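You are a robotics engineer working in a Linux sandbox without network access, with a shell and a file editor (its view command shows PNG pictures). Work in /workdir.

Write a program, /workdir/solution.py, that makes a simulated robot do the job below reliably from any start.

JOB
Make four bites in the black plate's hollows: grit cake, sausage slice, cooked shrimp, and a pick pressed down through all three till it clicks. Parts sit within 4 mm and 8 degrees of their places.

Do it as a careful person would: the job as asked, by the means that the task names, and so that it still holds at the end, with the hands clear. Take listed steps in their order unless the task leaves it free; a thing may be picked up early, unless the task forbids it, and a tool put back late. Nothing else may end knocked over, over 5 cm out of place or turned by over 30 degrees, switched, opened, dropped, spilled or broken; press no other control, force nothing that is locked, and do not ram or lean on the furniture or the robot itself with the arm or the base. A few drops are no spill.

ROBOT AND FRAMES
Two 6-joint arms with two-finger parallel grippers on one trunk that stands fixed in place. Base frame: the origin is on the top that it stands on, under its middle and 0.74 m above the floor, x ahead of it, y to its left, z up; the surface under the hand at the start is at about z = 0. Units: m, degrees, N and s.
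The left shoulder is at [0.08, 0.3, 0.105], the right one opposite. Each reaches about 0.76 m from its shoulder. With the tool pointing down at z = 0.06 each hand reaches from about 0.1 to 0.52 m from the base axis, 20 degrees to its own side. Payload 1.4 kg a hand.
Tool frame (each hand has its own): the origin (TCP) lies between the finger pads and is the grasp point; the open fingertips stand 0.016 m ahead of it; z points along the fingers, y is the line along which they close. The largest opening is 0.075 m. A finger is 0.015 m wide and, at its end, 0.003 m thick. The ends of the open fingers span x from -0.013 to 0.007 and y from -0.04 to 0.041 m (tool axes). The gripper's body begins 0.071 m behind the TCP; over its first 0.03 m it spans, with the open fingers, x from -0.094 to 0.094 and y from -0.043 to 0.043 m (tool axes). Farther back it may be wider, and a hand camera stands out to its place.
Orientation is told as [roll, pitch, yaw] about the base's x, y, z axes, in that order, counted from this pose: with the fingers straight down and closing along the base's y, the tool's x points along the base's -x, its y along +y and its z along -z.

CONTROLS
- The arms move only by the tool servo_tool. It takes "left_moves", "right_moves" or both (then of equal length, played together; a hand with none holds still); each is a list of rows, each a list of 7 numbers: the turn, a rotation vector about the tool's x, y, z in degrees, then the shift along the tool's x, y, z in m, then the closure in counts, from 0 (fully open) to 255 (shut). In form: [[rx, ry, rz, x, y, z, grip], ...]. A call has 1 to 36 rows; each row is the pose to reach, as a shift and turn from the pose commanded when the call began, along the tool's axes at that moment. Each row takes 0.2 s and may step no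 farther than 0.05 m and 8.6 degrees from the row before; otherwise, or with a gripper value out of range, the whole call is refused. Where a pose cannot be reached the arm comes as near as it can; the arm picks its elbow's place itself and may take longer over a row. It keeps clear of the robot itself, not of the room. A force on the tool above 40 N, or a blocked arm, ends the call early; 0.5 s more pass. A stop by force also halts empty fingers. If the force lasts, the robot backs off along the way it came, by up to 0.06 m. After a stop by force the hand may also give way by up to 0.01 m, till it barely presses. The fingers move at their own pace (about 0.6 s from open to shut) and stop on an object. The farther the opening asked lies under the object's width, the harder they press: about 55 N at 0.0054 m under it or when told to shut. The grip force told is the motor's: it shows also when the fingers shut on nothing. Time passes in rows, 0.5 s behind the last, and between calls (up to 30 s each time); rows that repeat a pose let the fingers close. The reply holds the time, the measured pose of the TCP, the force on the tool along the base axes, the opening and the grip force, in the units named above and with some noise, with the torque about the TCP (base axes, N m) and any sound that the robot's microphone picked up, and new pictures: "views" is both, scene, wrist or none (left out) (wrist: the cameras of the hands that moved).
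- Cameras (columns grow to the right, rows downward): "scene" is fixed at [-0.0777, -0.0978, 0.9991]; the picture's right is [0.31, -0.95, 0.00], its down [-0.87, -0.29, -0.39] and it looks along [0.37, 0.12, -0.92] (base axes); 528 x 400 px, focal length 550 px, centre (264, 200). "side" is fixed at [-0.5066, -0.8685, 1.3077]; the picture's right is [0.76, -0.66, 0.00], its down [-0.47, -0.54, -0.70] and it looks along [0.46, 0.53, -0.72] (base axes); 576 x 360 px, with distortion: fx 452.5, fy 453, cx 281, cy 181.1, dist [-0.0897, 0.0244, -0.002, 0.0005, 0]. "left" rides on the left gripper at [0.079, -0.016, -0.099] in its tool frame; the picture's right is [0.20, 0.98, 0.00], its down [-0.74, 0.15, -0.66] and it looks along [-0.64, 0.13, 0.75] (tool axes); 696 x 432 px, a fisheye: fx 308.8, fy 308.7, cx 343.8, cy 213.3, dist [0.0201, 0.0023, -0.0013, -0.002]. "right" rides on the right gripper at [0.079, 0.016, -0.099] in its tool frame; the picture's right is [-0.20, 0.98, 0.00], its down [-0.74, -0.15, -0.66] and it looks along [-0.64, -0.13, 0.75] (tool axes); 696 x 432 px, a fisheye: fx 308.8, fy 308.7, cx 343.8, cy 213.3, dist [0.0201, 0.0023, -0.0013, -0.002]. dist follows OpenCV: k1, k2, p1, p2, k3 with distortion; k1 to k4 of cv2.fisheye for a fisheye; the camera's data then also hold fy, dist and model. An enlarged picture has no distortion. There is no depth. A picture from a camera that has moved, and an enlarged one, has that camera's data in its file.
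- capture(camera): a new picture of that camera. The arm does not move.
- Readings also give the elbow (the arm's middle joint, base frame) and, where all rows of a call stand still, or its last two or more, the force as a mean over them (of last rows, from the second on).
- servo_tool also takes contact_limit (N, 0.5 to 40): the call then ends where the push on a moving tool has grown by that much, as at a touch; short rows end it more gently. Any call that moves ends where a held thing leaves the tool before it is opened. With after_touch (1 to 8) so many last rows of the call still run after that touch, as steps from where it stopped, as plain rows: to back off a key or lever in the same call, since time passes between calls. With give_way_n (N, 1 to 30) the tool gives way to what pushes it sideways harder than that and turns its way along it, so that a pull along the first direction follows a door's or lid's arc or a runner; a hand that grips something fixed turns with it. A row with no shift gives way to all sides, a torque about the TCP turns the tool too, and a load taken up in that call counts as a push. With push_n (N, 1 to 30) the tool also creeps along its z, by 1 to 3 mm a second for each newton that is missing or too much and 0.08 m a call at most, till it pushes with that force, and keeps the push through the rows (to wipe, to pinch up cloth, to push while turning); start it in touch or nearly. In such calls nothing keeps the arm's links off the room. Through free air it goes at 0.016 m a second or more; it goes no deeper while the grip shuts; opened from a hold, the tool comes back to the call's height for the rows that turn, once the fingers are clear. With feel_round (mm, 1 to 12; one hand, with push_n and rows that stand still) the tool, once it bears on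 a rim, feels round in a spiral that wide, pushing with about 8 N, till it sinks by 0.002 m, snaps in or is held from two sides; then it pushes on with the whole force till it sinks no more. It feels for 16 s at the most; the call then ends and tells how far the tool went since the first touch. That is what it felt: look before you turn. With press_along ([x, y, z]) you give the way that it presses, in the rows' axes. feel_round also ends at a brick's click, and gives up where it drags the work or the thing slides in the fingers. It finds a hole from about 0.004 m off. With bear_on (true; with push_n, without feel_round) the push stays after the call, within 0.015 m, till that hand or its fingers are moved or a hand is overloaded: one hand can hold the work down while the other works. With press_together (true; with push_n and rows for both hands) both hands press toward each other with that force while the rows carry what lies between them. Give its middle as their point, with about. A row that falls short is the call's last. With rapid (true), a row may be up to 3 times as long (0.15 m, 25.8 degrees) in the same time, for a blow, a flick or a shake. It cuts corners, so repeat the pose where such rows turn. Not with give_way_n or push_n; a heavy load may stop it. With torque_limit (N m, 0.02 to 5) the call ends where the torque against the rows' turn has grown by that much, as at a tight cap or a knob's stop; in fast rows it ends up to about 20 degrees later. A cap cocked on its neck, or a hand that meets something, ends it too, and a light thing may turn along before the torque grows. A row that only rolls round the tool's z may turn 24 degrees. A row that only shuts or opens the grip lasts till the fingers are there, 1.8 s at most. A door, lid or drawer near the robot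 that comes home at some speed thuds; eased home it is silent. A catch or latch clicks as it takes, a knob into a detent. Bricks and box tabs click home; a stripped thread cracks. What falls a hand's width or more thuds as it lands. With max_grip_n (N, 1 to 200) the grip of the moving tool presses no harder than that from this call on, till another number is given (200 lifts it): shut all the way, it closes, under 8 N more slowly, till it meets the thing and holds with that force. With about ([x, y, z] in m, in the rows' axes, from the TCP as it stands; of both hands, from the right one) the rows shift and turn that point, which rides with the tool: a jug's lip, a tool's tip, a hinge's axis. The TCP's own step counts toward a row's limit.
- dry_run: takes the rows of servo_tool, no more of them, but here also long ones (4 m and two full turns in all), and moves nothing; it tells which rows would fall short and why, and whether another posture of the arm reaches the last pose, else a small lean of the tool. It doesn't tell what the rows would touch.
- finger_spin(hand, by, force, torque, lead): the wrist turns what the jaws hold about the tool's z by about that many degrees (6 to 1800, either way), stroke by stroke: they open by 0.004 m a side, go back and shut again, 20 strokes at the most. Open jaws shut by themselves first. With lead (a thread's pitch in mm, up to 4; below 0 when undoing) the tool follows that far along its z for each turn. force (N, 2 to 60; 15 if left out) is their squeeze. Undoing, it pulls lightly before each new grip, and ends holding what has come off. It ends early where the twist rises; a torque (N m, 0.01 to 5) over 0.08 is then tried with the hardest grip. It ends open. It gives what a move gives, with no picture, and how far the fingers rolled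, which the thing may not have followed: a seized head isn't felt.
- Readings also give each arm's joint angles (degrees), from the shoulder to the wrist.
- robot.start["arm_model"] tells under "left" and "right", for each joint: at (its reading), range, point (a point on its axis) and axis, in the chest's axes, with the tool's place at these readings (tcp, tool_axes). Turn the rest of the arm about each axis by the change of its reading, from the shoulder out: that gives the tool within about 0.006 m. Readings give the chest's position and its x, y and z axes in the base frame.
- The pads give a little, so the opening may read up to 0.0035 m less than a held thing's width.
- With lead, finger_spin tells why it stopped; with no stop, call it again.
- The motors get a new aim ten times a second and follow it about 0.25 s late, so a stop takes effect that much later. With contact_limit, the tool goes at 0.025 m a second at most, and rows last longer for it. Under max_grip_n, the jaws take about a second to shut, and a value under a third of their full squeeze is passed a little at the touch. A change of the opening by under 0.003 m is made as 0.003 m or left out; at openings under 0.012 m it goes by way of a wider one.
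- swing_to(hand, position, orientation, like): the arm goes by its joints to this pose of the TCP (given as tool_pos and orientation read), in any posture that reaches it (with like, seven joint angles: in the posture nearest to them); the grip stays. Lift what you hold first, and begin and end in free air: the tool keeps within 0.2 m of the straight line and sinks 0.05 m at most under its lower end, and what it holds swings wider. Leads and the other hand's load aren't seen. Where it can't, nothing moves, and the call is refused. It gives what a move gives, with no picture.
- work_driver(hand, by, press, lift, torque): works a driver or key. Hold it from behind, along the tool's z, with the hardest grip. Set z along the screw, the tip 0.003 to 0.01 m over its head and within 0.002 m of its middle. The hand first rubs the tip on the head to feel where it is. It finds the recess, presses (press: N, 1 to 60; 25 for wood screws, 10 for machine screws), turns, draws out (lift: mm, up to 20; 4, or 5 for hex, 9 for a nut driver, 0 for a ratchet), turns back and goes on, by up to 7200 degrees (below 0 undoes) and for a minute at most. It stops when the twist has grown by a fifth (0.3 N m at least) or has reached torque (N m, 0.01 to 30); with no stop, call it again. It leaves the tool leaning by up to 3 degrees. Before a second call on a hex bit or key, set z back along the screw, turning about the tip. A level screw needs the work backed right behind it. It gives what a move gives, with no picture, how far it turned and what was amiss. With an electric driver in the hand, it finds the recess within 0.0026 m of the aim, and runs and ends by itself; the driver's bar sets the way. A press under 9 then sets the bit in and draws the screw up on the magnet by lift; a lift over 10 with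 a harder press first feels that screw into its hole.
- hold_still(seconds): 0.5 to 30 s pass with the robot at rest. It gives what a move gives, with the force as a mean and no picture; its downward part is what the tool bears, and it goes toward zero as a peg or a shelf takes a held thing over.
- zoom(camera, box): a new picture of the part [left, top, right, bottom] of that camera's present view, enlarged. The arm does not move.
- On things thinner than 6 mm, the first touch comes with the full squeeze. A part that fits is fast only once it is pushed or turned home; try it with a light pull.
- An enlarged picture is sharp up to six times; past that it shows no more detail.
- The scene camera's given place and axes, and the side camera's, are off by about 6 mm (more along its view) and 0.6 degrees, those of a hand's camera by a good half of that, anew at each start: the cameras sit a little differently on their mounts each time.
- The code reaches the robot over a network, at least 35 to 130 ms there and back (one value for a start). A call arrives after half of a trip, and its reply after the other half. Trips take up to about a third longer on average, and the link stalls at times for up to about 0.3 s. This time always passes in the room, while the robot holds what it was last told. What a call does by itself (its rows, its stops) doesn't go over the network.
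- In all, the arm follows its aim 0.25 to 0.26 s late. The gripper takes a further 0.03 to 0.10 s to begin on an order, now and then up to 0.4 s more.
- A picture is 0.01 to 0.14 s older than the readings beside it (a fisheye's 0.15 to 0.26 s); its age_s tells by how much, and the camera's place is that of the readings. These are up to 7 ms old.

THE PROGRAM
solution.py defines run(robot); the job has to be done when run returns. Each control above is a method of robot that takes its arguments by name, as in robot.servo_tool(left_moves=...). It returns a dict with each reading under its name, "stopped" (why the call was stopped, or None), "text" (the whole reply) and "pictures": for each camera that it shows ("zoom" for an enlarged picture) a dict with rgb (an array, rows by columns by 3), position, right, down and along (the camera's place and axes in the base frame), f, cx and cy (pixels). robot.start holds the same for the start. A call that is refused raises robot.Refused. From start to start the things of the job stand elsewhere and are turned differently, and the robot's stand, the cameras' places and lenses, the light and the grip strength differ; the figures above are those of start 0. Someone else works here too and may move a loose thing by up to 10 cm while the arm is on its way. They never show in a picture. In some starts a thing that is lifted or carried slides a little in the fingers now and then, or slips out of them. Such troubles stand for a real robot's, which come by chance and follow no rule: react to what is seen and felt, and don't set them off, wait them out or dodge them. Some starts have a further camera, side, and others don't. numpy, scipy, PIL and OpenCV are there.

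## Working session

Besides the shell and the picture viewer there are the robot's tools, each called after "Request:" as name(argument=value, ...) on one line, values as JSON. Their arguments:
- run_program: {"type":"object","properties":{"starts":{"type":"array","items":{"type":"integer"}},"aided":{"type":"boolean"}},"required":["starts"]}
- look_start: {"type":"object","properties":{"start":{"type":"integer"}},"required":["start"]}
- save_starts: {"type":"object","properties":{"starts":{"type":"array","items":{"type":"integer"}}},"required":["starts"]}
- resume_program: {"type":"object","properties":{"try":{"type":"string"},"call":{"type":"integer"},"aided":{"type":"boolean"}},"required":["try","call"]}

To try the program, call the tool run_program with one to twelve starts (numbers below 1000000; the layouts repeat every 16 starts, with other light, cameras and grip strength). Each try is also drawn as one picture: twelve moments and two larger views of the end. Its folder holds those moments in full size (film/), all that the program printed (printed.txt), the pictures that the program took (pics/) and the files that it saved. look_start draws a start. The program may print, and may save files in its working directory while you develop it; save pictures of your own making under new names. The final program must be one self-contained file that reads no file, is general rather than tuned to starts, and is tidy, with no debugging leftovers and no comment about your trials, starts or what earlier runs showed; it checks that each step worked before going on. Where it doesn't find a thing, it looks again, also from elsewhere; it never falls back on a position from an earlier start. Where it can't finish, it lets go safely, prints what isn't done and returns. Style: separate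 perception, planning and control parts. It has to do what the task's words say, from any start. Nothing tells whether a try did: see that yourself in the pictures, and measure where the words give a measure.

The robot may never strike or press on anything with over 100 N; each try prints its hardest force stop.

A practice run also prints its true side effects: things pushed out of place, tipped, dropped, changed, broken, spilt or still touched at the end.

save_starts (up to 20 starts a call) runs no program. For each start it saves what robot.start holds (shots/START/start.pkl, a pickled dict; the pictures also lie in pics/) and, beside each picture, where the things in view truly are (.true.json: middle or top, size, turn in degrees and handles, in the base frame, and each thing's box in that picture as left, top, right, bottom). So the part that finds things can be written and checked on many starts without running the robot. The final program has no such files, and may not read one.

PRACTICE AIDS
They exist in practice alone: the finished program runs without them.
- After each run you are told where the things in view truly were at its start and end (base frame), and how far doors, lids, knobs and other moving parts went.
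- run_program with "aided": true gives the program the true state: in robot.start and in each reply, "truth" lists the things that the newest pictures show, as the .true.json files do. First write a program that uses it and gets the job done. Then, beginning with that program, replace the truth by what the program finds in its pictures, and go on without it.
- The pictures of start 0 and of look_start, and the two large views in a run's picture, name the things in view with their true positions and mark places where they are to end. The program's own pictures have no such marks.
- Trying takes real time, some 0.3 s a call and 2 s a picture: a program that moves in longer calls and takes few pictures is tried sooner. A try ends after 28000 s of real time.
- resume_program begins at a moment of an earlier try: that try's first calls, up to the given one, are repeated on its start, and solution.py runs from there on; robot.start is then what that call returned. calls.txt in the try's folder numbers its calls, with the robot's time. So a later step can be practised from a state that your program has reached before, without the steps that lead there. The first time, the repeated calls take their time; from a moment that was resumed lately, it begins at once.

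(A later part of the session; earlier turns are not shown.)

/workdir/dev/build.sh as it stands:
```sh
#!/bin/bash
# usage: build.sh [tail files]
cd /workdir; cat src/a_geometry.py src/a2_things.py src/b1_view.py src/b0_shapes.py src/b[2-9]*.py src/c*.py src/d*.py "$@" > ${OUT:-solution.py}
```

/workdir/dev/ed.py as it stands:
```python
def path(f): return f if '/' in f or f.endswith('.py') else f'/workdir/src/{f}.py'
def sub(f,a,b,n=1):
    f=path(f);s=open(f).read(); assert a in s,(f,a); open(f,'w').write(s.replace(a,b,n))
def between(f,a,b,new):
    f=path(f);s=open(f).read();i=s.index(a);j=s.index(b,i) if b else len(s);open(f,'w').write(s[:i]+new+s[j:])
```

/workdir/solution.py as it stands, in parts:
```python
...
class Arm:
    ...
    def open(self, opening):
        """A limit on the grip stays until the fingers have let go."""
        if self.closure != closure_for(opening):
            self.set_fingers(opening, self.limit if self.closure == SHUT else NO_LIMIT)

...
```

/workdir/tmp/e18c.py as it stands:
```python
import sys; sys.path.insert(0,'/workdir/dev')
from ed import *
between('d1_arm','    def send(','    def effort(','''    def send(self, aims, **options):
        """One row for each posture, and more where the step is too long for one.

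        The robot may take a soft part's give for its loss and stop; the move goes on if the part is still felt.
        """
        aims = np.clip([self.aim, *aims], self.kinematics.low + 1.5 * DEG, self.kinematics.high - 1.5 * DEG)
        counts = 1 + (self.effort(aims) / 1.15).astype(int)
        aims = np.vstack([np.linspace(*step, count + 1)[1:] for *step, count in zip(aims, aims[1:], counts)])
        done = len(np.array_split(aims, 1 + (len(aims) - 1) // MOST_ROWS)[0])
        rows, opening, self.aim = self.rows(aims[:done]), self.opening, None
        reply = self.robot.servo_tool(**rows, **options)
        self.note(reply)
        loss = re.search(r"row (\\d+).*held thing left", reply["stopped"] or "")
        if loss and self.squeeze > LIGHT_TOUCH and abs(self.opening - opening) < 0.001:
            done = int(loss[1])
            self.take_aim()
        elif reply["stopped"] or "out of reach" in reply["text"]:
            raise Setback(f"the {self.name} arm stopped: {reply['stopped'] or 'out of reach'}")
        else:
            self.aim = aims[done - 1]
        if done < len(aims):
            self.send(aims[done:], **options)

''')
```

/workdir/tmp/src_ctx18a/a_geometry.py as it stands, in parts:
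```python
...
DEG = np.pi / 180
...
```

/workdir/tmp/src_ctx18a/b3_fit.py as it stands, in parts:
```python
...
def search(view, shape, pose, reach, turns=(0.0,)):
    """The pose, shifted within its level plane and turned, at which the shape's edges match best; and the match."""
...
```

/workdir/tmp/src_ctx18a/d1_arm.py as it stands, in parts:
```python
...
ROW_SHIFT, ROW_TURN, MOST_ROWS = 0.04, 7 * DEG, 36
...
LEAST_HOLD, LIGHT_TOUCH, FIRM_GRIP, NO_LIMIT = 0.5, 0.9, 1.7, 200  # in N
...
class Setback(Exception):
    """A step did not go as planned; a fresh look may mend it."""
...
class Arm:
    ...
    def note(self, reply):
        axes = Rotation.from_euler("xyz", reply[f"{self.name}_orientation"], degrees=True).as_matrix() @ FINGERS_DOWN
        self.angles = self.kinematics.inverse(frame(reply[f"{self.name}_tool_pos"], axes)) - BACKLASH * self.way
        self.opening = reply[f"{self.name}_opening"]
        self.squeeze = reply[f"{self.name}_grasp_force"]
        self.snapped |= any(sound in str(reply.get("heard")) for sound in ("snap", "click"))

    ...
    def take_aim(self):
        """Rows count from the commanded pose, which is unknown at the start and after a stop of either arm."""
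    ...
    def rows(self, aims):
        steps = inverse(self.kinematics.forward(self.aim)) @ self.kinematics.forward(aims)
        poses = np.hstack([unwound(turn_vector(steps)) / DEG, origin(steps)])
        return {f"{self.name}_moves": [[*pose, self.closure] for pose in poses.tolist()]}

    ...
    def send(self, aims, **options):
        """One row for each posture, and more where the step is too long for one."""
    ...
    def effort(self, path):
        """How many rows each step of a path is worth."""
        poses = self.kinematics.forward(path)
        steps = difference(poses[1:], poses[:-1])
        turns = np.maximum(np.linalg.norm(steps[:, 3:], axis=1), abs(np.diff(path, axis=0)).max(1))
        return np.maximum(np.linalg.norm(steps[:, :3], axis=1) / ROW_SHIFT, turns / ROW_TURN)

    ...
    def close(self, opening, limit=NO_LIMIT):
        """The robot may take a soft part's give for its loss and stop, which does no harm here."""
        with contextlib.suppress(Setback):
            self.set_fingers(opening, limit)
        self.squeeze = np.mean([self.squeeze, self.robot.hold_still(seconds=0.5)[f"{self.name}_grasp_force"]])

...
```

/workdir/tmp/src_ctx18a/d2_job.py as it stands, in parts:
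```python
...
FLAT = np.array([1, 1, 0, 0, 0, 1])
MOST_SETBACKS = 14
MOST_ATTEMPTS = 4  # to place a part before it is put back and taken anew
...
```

```bash
cd /workdir && cat > tmp/e19a.py <<'EOF'
import sys; sys.path.insert(0,'/workdir/dev')
from ed import *
between('d1_arm','    def send(','    def effort(','''    def send(self, aims, **options):
        """One row for each posture, and more where the step is too long for one.

        The robot may take a soft part's give for its loss and stop; the move goes on if the part is still felt.
        """
        aims = np.clip([self.aim, *aims], self.kinematics.low + 1.5 * DEG, self.kinematics.high - 1.5 * DEG)
        counts = 1 + (self.effort(aims) / 1.15).astype(int)
        aims = np.vstack([np.linspace(*step, count + 1)[1:] for *step, count in zip(aims, aims[1:], counts)])
        done = len(np.array_split(aims, 1 + (len(aims) - 1) // MOST_ROWS)[0])
        rows, opening, self.aim = self.rows(aims[:done]), self.opening, None
        try:
            reply = self.robot.servo_tool(**rows, **options)
        except self.robot.Refused as refusal:
            raise Setback(f"the {self.name} arm's move was refused: {refusal}")
        self.note(reply)
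        loss = re.search(r"row (\\d+).*held thing left", reply["stopped"] or "")
        if loss and self.squeeze > LIGHT_TOUCH and abs(self.opening - opening) < 0.001:
            done = int(loss[1])
            self.take_aim()
        elif reply["stopped"] or "out of reach" in reply["text"]:
            raise Setback(f"the {self.name} arm stopped: {reply['stopped'] or 'out of reach'}")
        else:
            self.aim = aims[done - 1]
        if done < len(aims):
            self.send(aims[done:], **options)

''')
sub('d1_arm','''        """The robot may take a soft part's give for its loss and stop, which does no harm here."""
''','''        """A stop does no harm here: the squeeze tells what is held."""
''')
sub('d2_job','MOST_SETBACKS = 14','MOST_SETBACKS = 20')
EOF
python tmp/e19a.py && diff -r src tmp/src_ctx18a; grep -h "held thing" runs/081*/*/trace.txt 2>/dev/null | head -30; ls runs | tail -3; ls runs/081* | head
```

```text
diff -r src/d1_arm.py tmp/src_ctx18a/d1_arm.py
96,99c96
<         """One row for each posture, and more where the step is too long for one.
< 
<         The robot may take a soft part's give for its loss and stop; the move goes on if the part is still felt.
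<         """
---
>         """One row for each posture, and more where the step is too long for one."""
103,119c100,110
<         done = len(np.array_split(aims, 1 + (len(aims) - 1) // MOST_ROWS)[0])
<         rows, opening, self.aim = self.rows(aims[:done]), self.opening, None
<         try:
<             reply = self.robot.servo_tool(**rows, **options)
<         except self.robot.Refused as refusal:
<             raise Setback(f"the {self.name} arm's move was refused: {refusal}")
<         self.note(reply)
<         loss = re.search(r"row (\d+).*held thing left", reply["stopped"] or "")
<         if loss and self.squeeze > LIGHT_TOUCH and abs(self.opening - opening) < 0.001:
<             done = int(loss[1])
<             self.take_aim()
<         elif reply["stopped"] or "out of reach" in reply["text"]:
<             raise Setback(f"the {self.name} arm stopped: {reply['stopped'] or 'out of reach'}")
<         else:
<             self.aim = aims[done - 1]
<         if done < len(aims):
<             self.send(aims[done:], **options)
---
>         for batch in np.array_split(aims, 1 + (len(aims) - 1) // MOST_ROWS):
>             try:
>                 reply = self.robot.servo_tool(**self.rows(batch), **options)
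>             except self.robot.Refused as refusal:
>                 self.aim = None
>                 raise Setback(f"the {self.name} arm's move was refused: {refusal}")
>             self.note(reply)
>             self.aim = batch[-1]
>             if reply["stopped"] or "out of reach" in reply["text"]:
>                 self.aim = None
>                 raise Setback(f"the {self.name} arm stopped: {reply['stopped'] or 'out of reach'}")
245c236
<         """A stop does no harm here: the squeeze tells what is held."""
---
>         """The robot may take a soft part's give for its loss and stop, which does no harm here."""
diff -r src/d2_job.py tmp/src_ctx18a/d2_job.py
5c5
< MOST_SETBACKS = 20
---
> MOST_SETBACKS = 14
081_start95
081_start97
081_start99
runs/081_start101:
calls.txt
clutter22.png
clutter580.png
film
film.png
log.pkl
pics
printed.txt
solution.py
```

```bash
cd /workdir && cat dev/trace.py dev/log.py; cat tmp/ends.py
```

```text
# ---- dev trace
import sys
_KN={'grit cake':CAKE,'sausage slice':SAUSAGE,'cooked shrimp':SHRIMP,'bamboo pick':PICK}
_U=np.array([1e3,1e3,1e3,1/DEG,1/DEG,1/DEG]);_G={}
def _f(x,n=1): return '['+' '.join('%.*f'%(n,v) for v in np.ravel(x))+']'
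def P(*a):
    open('trace.txt','a').write('%d %.0f '%(_G['r'].n,_G['r'].clock)+' '.join(map(str,a))+'\n')
def _keep(tag,view,**k):
    LOG.append(dict(tag=tag,n=_G['r'].n,pose=view.pose,hidden=np.packbits(view.hidden),truth=_G['r'].truth,**k))
def _wrapf(name,after):
    f=globals()[name]
    def g(*a,**k):
        r=f(*a,**k);after(r,*a,**k);return r
    globals()[name]=g
def _wrapm(cls,name,after=None,before=None):
    f=getattr(cls,name)
    def g(*a,**k):
        if before: before(*a,**k)
        r=f(*a,**k)
        if after: after(r,*a,**k)
        return r
    setattr(cls,name,g)
def _true(kind,pose):
    """truth of the nearest such part relative to the true plate, in my plate frame; and mine"""
    T=_G['r'].truth;W=_G['job'].world
    if not T or W.plate is None: return ''
    for t in T:
        if 'plate' in t['name']: _G['plate']=level([*t['centre'][:2],0],(t['yaw']%180-180)*DEG)
    C=[t for t in T if _KN.get(t['name']) is kind]
    if not C or 'plate' not in _G: return ''
    mine=inverse(W.plate)@pose;loc=[apply(inverse(_G['plate']),[*t['centre'][:2],t['foot_top_z'][0]]) for t in C];i=np.argmin([np.linalg.norm(l-origin(mine)) for l in loc])
    return 'vs true %s tilt %s'%(_f((origin(mine)-loc[i])*1e3),C[i].get('tilt'))+(' yaw %.0f'%(wrap(heading(mine)-C[i]['yaw']*DEG+heading(_G['plate']))/DEG) if kind is SHRIMP else '')
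def _mp(r,view,part,reach,*a,**k):
    if reach==0.008 and r.score<0.6: return
    P('  measure',part.kind.name[:4],_f(origin(r.pose),3),'d',_f((difference(r.pose,part.pose)*_U)[[0,1,2,5]]),'sup %.2f'%r.score,'cand %.2f'%part.score,_true(r.kind,r.pose));_keep('part',view,kind=part.kind.name,prior=part.pose,reach=reach,result=r.pose,score=r.score)
def _mh(r,view,part,tool,opening):
    P('  held',part.kind.name[:4],'d(tool)',_f(difference(inverse(tool)@r.pose,inverse(tool)@part.pose)*_U),'sup %.2f'%r.score,'tilt %.1f'%(tilt(r.pose)/DEG),'grip %.1f'%max(a.squeeze for a in _G['job'].arms),_true(r.kind,r.pose));_keep('held',view,kind=part.kind.name,prior=part.pose,tool=tool,opening=opening,result=r.pose,score=r.score)
def _ml(r,view,plate):
    P('  plate d',_f(difference(r.pose,plate)*_U),'sup %.2f'%r.support);_keep('plate',view,prior=plate,result=r.pose)
_wrapf('measure_part',_mp);_wrapf('measure_held',_mh);_wrapf('measure_plate',_ml)
_wrapf('calibrate',lambda r,s,K,m,p,l:P('calib',_f(r[2]),'plate d',_f(difference(r[1],p)*_U),'off',_f(K.offsets/DEG)))
_wrapm(Arm,'settle',lambda r,a,*b,**k:P('  settle',_f(r*_U),'calls',_G['r'].n-_G['n0']),lambda *a,**k:_G.update(n0=_G['r'].n))
def _fo(r,a,*b,**k):
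    if _G.get('settling') and len(b[0]): _G['hist'].append((_f((a.aim-a.angles)/DEG,2),_f((b[0][-1]-a.angles)/DEG,2),_f(a.way,0),_f(_G['r'].last[a.name+'_ft_force'])))
_wrapm(Arm,'follow',_fo)
def _se(r,a,*b,**k):
    _G['settling']=False
    if len(_G['hist'])>6:
        P('     angles',_f(a.angles/DEG,0))
        for h in _G['hist']: P('     aim-read %s goal-read %s way %s F %s'%h)
_wrapm(Arm,'settle',_se,lambda *a,**k:_G.update(settling=True,hist=[]))
_wrapm(Arm,'first_barred',lambda r,a,q:r is None or P('  BARRED',a.name,r,'of',len(q),_f(q[r]/DEG,0),'%.3f'%a.opening))
_wrapm(Arm,'snapshot',lambda r,a:a.calibrated or LOG.append(dict(tag='cal',n=_G['r'].n,arm=a.name,angles=r.angles,opening=r.opening,mount=a.mount,plate=_G['job'].world.plate)))
_wrapm(Arm,"slide",lambda r,a,t,*s:(s or origin(t)[2]<0.11 and a.closure==SHUT) and P('  slide',_f(difference(a.tool,t)*_U)))
_wrapm(Arm,'close',lambda r,a,f,*b:P('  shut %.4f %.1f N asked %.4f'%(a.opening,a.squeeze,f),'stop' if a.aim is None else ''))
_wrapm(Arm,'take_aim',lambda r,a:origin(a.tool)[2]<0.1 and P('  take aim',_f(difference(a.tool,_G['t0'])*_U)),lambda a:_G.update(t0=a.tool))
_wrapm(Arm,'press',lambda r,a,t,f:P('  press',r,_f(difference(a.tool,t)*_U),'calls',_G['r'].n-_G['n0']),lambda a,t,f:(_G.update(n0=_G['r'].n),P('  before press',_f(difference(a.tool,t)*_U))))
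_wrapm(Job,'choose',lambda m,*a:P('MOVE',m.part.kind.name,m.arm.name,_f(origin(m.part.pose),3),'->',m.hollow if m.spot is None else _f(origin(m.spot),3),'cost %.1f lean %.0f'%(m.cost,np.arccos(np.clip(-m.grip[2,2],-1,1))/DEG*np.sign(m.grip[2,0]+1e-9))))
def _sv(r,j):
    W=j.world;P('survey plate',_f(origin(W.plate),3),'%.1f'%(heading(W.plate)/DEG),'card',_f(origin(W.card),3),[sum(p.kind is k for p in W.loose) for k in KINDS],'spots',len(W.spots))
    cv2.imwrite('clutter%d.png'%_G['r'].n,np.uint8(np.clip(128+W.clutter*2000,0,255)).T[::-1,::-1])
_wrapm(Job,'survey',_sv)
def _acc(r,w,part,h):
    p=inverse(w.site(h))@part.pose
    P('PLACED' if r else 'LEFT LOOSE',part.kind.name,h,_f(origin(p)*1e3),'%.1f'%((heading(p)-SHRIMP_TURN)/DEG) if part.kind is SHRIMP else '')
_wrapm(World,'accept',_acc)
def _gc(j):
    if j.move: P('  get clear holding',j.move.part.kind.name,'opening %.4f'%j.move.arm.opening,'tool',_f(origin(j.move.arm.tool),3))
_wrapm(Job,'get_clear',None,_gc)
def _tr(r,j):
    for t in _G['r'].truth or []:
        if t['name'] in _KN and (t.get('tilt') or 0)>3: P('  TILTED',t['name'],_f(t['centre'],3),'foot/top',_f(t['foot_top_z'],3),'tilt',t.get('tilt'))
    P('  bites',[len(b) for b in j.world.bites],'strays',[(p.kind.name,_f(origin(p.pose),3)) for p in j.world.strays()])
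_wrapm(Job,'survey',_tr)
_wrapm(Job,'__init__',lambda r,j,robot:(_G.update(job=j),LOG.append(dict(tag='start',n=0,start={k:v for k,v in robot.start.items() if k!='pictures'}))))
_si=Setback.__init__
def _sb(s,m): _si(s,m);_G['settling']=False;sys._getframe(2).f_code.co_name=='set_fingers' or P(type(s).__name__.upper(),m.replace('\n',' ')[:200])
Setback.__init__=_sb
_run=run
def run(robot):
    _G['r']=r=Spy(robot);t0=time.time()
    try: _run(r)
    except Exception: traceback.print_exc();P(traceback.format_exc())
    finally: save();print('calls',r.n,'clock',r.clock,'real %.0f cpu %.0f'%(time.time()-t0,time.process_time()))
MOST_SETBACKS=8
_wrapm(Job,'centre_bite',lambda r,j,a,t,h:P('  centred',h,_f(origin(inverse(j.world.site(h))@a.tool@j.in_hand)*1e3),'calls',_G['r'].n-_G['n0']),lambda *a:_G.update(n0=_G['r'].n))


# ---- dev
import pickle, time, os, traceback
np.set_printoptions(suppress=True, linewidth=200, precision=3)
LOG = []
class Spy:
    def __init__(s, robot):
        s.r = robot; s.start = robot.start; s.Refused = robot.Refused; s.clock = 0; s.truth = robot.start.get('truth'); s.n = 0; s.last = robot.start
    def __getattr__(s, name):
        f = getattr(s.r, name)
        def call(**k):
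            r = f(**k); s.n += 1; s.clock = r.get('clock', s.clock); s.last = r
            if r.get('truth'): s.truth = r['truth']
            x = [x for x in r['text'].split('\n') if not x.startswith(('left_', 'right_', 'chest', 'clock', 'head', 'taken')) and 'joints allow' not in x and 'times;' not in x and 'stops so far' not in x and not x.startswith('stopped in')]
            if (x and x != ['heard: snap'] or r['stopped']) and name != 'dry_run': print('  !!', s.n, s.clock, name, str(x)[:150], str(r['stopped'])[:60])
            return r
        return call
def save(): pickle.dump(LOG, open('log.pkl', 'wb'))
import glob,pickle,sys,re,numpy as np
for d in sorted(glob.glob('/workdir/runs/%s_*'%sys.argv[1])):
    try: L=pickle.load(open(d+'/log.pkl','rb'))
    except Exception: print(d,'no log');continue
    T=[l for l in L if l.get('truth')][-1]['truth']
    p=[t for t in T if 'plate' in t['name']][0];y=np.radians(p['yaw']%180-180);R=np.array([[np.cos(y),np.sin(y)],[-np.sin(y),np.cos(y)]])
    out={}
    loc=lambda t:R@(np.array(t['centre'][:2])-p['centre'][:2])
    cakes=[loc(t) for t in T if 'cake' in t['name']]
    for t in T:
        if t is p: continue
        l=loc(t);e=min(np.hypot(l[0]-x,l[1]) for x in (-.117,-.039,.039,.117))
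        k=t['name'].split()[-1][:4];out.setdefault(k,[]).append(e*1e3)
        if k=='shri': out.setdefault('yaw',[]).append(abs((t['yaw']-np.degrees(y)-119+180)%360-180))
        out.setdefault('tilt',[]).append(t.get('tilt') or 0)
    tr=open(d+'/trace.txt').read()
    print(d[-12:],{k:round(max(v),1) for k,v in out.items()},'moves',tr.count('MOVE'),'setb',tr.count('SETBACK'),'noway',tr.count('NOWAY'))
```

```bash
cd /workdir && grep -h "held thing" runs/081_start139/trace.txt | head; grep -h "held thing" runs/081_start139/printed.txt | head -20; dev/build.sh dev/log.py dev/trace.py && python -c "import ast;ast.parse(open('solution.py').read())"
```

```text
350 514 SETBACK the left arm stopped: stopped in row 6 (left hand): the held thing left the tool; the commanded pose is now the measured one
353 515 SETBACK the left arm stopped: stopped in row 1 (left hand): the held thing left the tool; the commanded pose is now the measured one
356 517 SETBACK the left arm stopped: stopped in row 2 (left hand): the held thing left the tool; the commanded pose is now the measured one
474 659 SETBACK the right arm stopped: stopped in row 2 (right hand): the held thing left the tool; the commanded pose is now the measured one
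488 679 SETBACK the right arm stopped: stopped in row 7 (right hand): the held thing left the tool; the commanded pose is now the measured one
499 693 SETBACK the right arm stopped: stopped in row 7 (right hand): the held thing left the tool; the commanded pose is now the measured one
  !! 238 341.4 servo_tool [] stopped in row 3 (right hand): the held thing left the tool;
  !! 350 513.6 servo_tool [] stopped in row 6 (left hand): the held thing left the tool; 
Setback: the left arm stopped: stopped in row 6 (left hand): the held thing left the tool; the commanded pose is now the measured one.
  !! 353 515.0 servo_tool [] stopped in row 1 (left hand): the held thing left the tool; 
Setback: the left arm stopped: stopped in row 1 (left hand): the held thing left the tool; the commanded pose is now the measured one.
  !! 354 516.2 swing_to ['stopped (left hand): the held thing left the tool; the commanded pose is now the measured one'] stopped (left hand): the held thing left the tool; the comma
  !! 356 517.3 servo_tool [] stopped in row 2 (left hand): the held thing left the tool; 
Setback: the left arm stopped: stopped in row 2 (left hand): the held thing left the tool; the commanded pose is now the measured one.
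  !! 474 659.0 servo_tool [] stopped in row 2 (right hand): the held thing left the tool;
Setback: the right arm stopped: stopped in row 2 (right hand): the held thing left the tool; the commanded pose is now the measured one.
  !! 488 679.0 servo_tool [] stopped in row 7 (right hand): the held thing left the tool;
Setback: the right arm stopped: stopped in row 7 (right hand): the held thing left the tool; the commanded pose is now the measured one.
  !! 499 693.0 servo_tool [] stopped in row 7 (right hand): the held thing left the tool;
Setback: the right arm stopped: stopped in row 7 (right hand): the held thing left the tool; the commanded pose is now the measured one.
  !! 604 835.5 servo_tool [] stopped in row 3 (left hand): the held thing left the tool; 
  !! 675 944.2 servo_tool [] stopped in row 3 (right hand): the held thing left the tool;
```

```bash
cd /workdir && awk '$1>=330 && $1<=385' runs/081_start139/trace.txt | cut -c1-190; echo ....; awk '$1>=460 && $1<=520' runs/081_start139/trace.txt | cut -c1-190
```

```text
336 497   measure saus [0.258 0.202 0.001] d [1.9 0.6 0.5 0.0] sup 0.90 cand 0.91 vs true [-0.7 -1.3 0.4] tilt 0
336 497 LEFT LOOSE sausage slice 1 [-282.0 -46.9 0.4] 
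338 499   settle [-0.3 0.2 0.7 0.0 -0.3 -0.3] calls 1
339 501   settle [0.1 0.3 -0.6 -0.2 -0.1 0.3] calls 1
341 504   shut 0.0436 0.1 N asked 0.0433 
343 506   shut 0.0408 1.6 N asked 0.0412 
346 510   shut 0.0428 0.1 N asked 0.0428 
348 512   shut 0.0404 2.7 N asked 0.0404 
350 514 SETBACK the left arm stopped: stopped in row 6 (left hand): the held thing left the tool; the commanded pose is now the measured one
350 514   get clear holding sausage slice opening 0.0404 tool [0.254 0.204 0.062]
351 514   take aim [-0.0 -0.1 -0.1 -0.0 0.0 -0.0]
353 515 SETBACK the left arm stopped: stopped in row 1 (left hand): the held thing left the tool; the commanded pose is now the measured one
353 515   get clear holding sausage slice opening 0.0404 tool [0.253 0.205 0.064]
354 516   take aim [-0.1 -0.4 -0.2 -0.0 0.0 -0.0]
356 517 SETBACK the left arm stopped: stopped in row 2 (left hand): the held thing left the tool; the commanded pose is now the measured one
356 517   get clear holding sausage slice opening 0.0404 tool [0.254 0.205 0.070]
357 518   take aim [0.0 0.0 0.0 0.0 0.0 0.0]
360 519   held saus d(tool) [0.1 -0.1 0.2 -0.0 0.0 0.0] sup 0.83 tilt 0.2 grip 2.6 vs true [-0.8 -1.6 -0.3] tilt 0
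363 524   held saus d(tool) [-0.0 0.2 0.1 -0.0 0.0 0.0] sup 0.87 tilt 0.2 grip 2.3 vs true [0.4 -2.4 0.1] tilt 0
367 532   settle [-0.3 -0.6 -0.5 -0.1 -0.1 -0.0] calls 4
370 538   settle [-0.3 0.6 -0.2 0.0 0.1 -0.1] calls 3
375 543   measure saus [0.257 0.201 0.000] d [-0.6 -0.2 -0.4 0.0] sup 0.75 cand 0.00 vs true [-0.5 -2.9 -0.0] tilt 0
380 552   measure pick [0.291 -0.404 0.005] d [0.7 -0.9 0.1 -0.0] sup 0.91 cand 1.00 vs true [0.8 2.5 0.1] tilt 3
381 552   measure pick [0.337 -0.403 0.005] d [0.2 -0.7 0.0 -0.0] sup 0.91 cand 1.00 vs true [-0.0 3.4 0.0] tilt 3
382 552   measure saus [0.257 0.201 0.000] d [-0.9 1.7 0.1 -0.0] sup 0.90 cand 1.00 vs true [-0.5 -2.8 0.1] tilt 0
383 552   measure pick [0.383 -0.401 0.005] d [1.1 -0.2 0.0 -0.0] sup 0.91 cand 0.99 vs true [-2.9 49.3 0.0] tilt 3
384 552   measure shri [0.462 -0.021 0.004] d [2.1 -0.1 0.0 0.8] sup 0.88 cand 0.81 vs true [-1.9 -0.8 0.0] tilt 0 yaw -0
385 552   measure shri [0.449 -0.098 0.004] d [1.0 0.7 -0.0 -3.9] sup 0.90 cand 0.80 vs true [-0.6 -0.6 -0.0] tilt 0 yaw 0
....
462 642   measure shri [0.449 -0.098 0.004] d [-0.1 0.7 -0.5 -0.3] sup 0.82 cand 0.90 vs true [-0.2 0.2 0.4] tilt 0 yaw -0
462 642 LEFT LOOSE shrimp 2 [-63.8 151.8 4.4] -272.2
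464 645   settle [-1.2 -0.4 -0.8 -0.2 0.4 -0.0] calls 1
468 653   settle [0.0 0.3 -0.5 -0.1 0.1 -0.0] calls 4
470 656   shut 0.0416 0.1 N asked 0.0421 
472 658   shut 0.0392 3.6 N asked 0.0392 
474 659 SETBACK the right arm stopped: stopped in row 2 (right hand): the held thing left the tool; the commanded pose is now the measured one
474 659   get clear holding shrimp opening 0.0392 tool [0.447 -0.100 0.032]
475 660   take aim [0.3 -0.6 -0.2 -0.0 0.1 -0.1]
478 662   held shri d(tool) [-0.0 0.3 -0.3 0.1 0.7 -0.3] sup 0.77 tilt 1.0 grip 3.2 vs true [0.7 0.0 1.1] tilt 0 yaw 0
481 664   held shri d(tool) [0.2 -0.2 -0.6 0.1 0.5 -0.2] sup 0.66 tilt 0.6 grip 4.0 vs true [-0.3 0.2 1.9] tilt 1 yaw 1
486 674   settle [-0.3 0.6 -0.5 -0.4 -0.1 -0.2] calls 5
488 679 SETBACK the right arm stopped: stopped in row 7 (right hand): the held thing left the tool; the commanded pose is now the measured one
488 679   get clear holding shrimp opening 0.0392 tool [0.447 -0.101 0.024]
489 680   take aim [0.3 -0.5 0.0 0.0 -0.0 -0.1]
492 682   held shri d(tool) [0.1 0.1 0.2 -0.1 1.3 -0.9] sup 0.74 tilt 1.2 grip 3.9 vs true [0.6 0.1 1.2] tilt 0 yaw 2
495 684   held shri d(tool) [0.2 -0.1 -0.4 0.2 0.4 0.3] sup 0.69 tilt 0.7 grip 3.8 vs true [0.0 0.4 1.7] tilt 1 yaw 1
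497 688   settle [-0.2 -0.1 -0.9 -0.1 -0.0 -0.0] calls 2
499 693 SETBACK the right arm stopped: stopped in row 7 (right hand): the held thing left the tool; the commanded pose is now the measured one
499 693   get clear holding shrimp opening 0.0392 tool [0.447 -0.101 0.023]
500 694   take aim [0.8 -1.0 0.0 0.0 0.0 -0.1]
503 696   held shri d(tool) [-0.0 -0.1 0.1 0.1 1.4 -0.2] sup 0.71 tilt 1.5 grip 3.1 vs true [0.1 -0.1 1.3] tilt 0 yaw 1
506 698   held shri d(tool) [0.1 0.1 0.0 -0.0 0.3 -0.2] sup 0.74 tilt 1.6 grip 3.4 vs true [-0.1 0.5 2.3] tilt 2 yaw 1
510 706   settle [0.7 -0.0 0.7 0.0 -0.2 -0.1] calls 4
512 710   settle [0.6 -0.5 -0.2 0.0 -0.0 0.0] calls 2
517 714   measure shri [0.448 -0.097 0.004] d [-0.6 0.6 -0.0 -1.2] sup 0.83 cand 0.00 vs true [0.2 0.6 0.4] tilt 0 yaw 1
```

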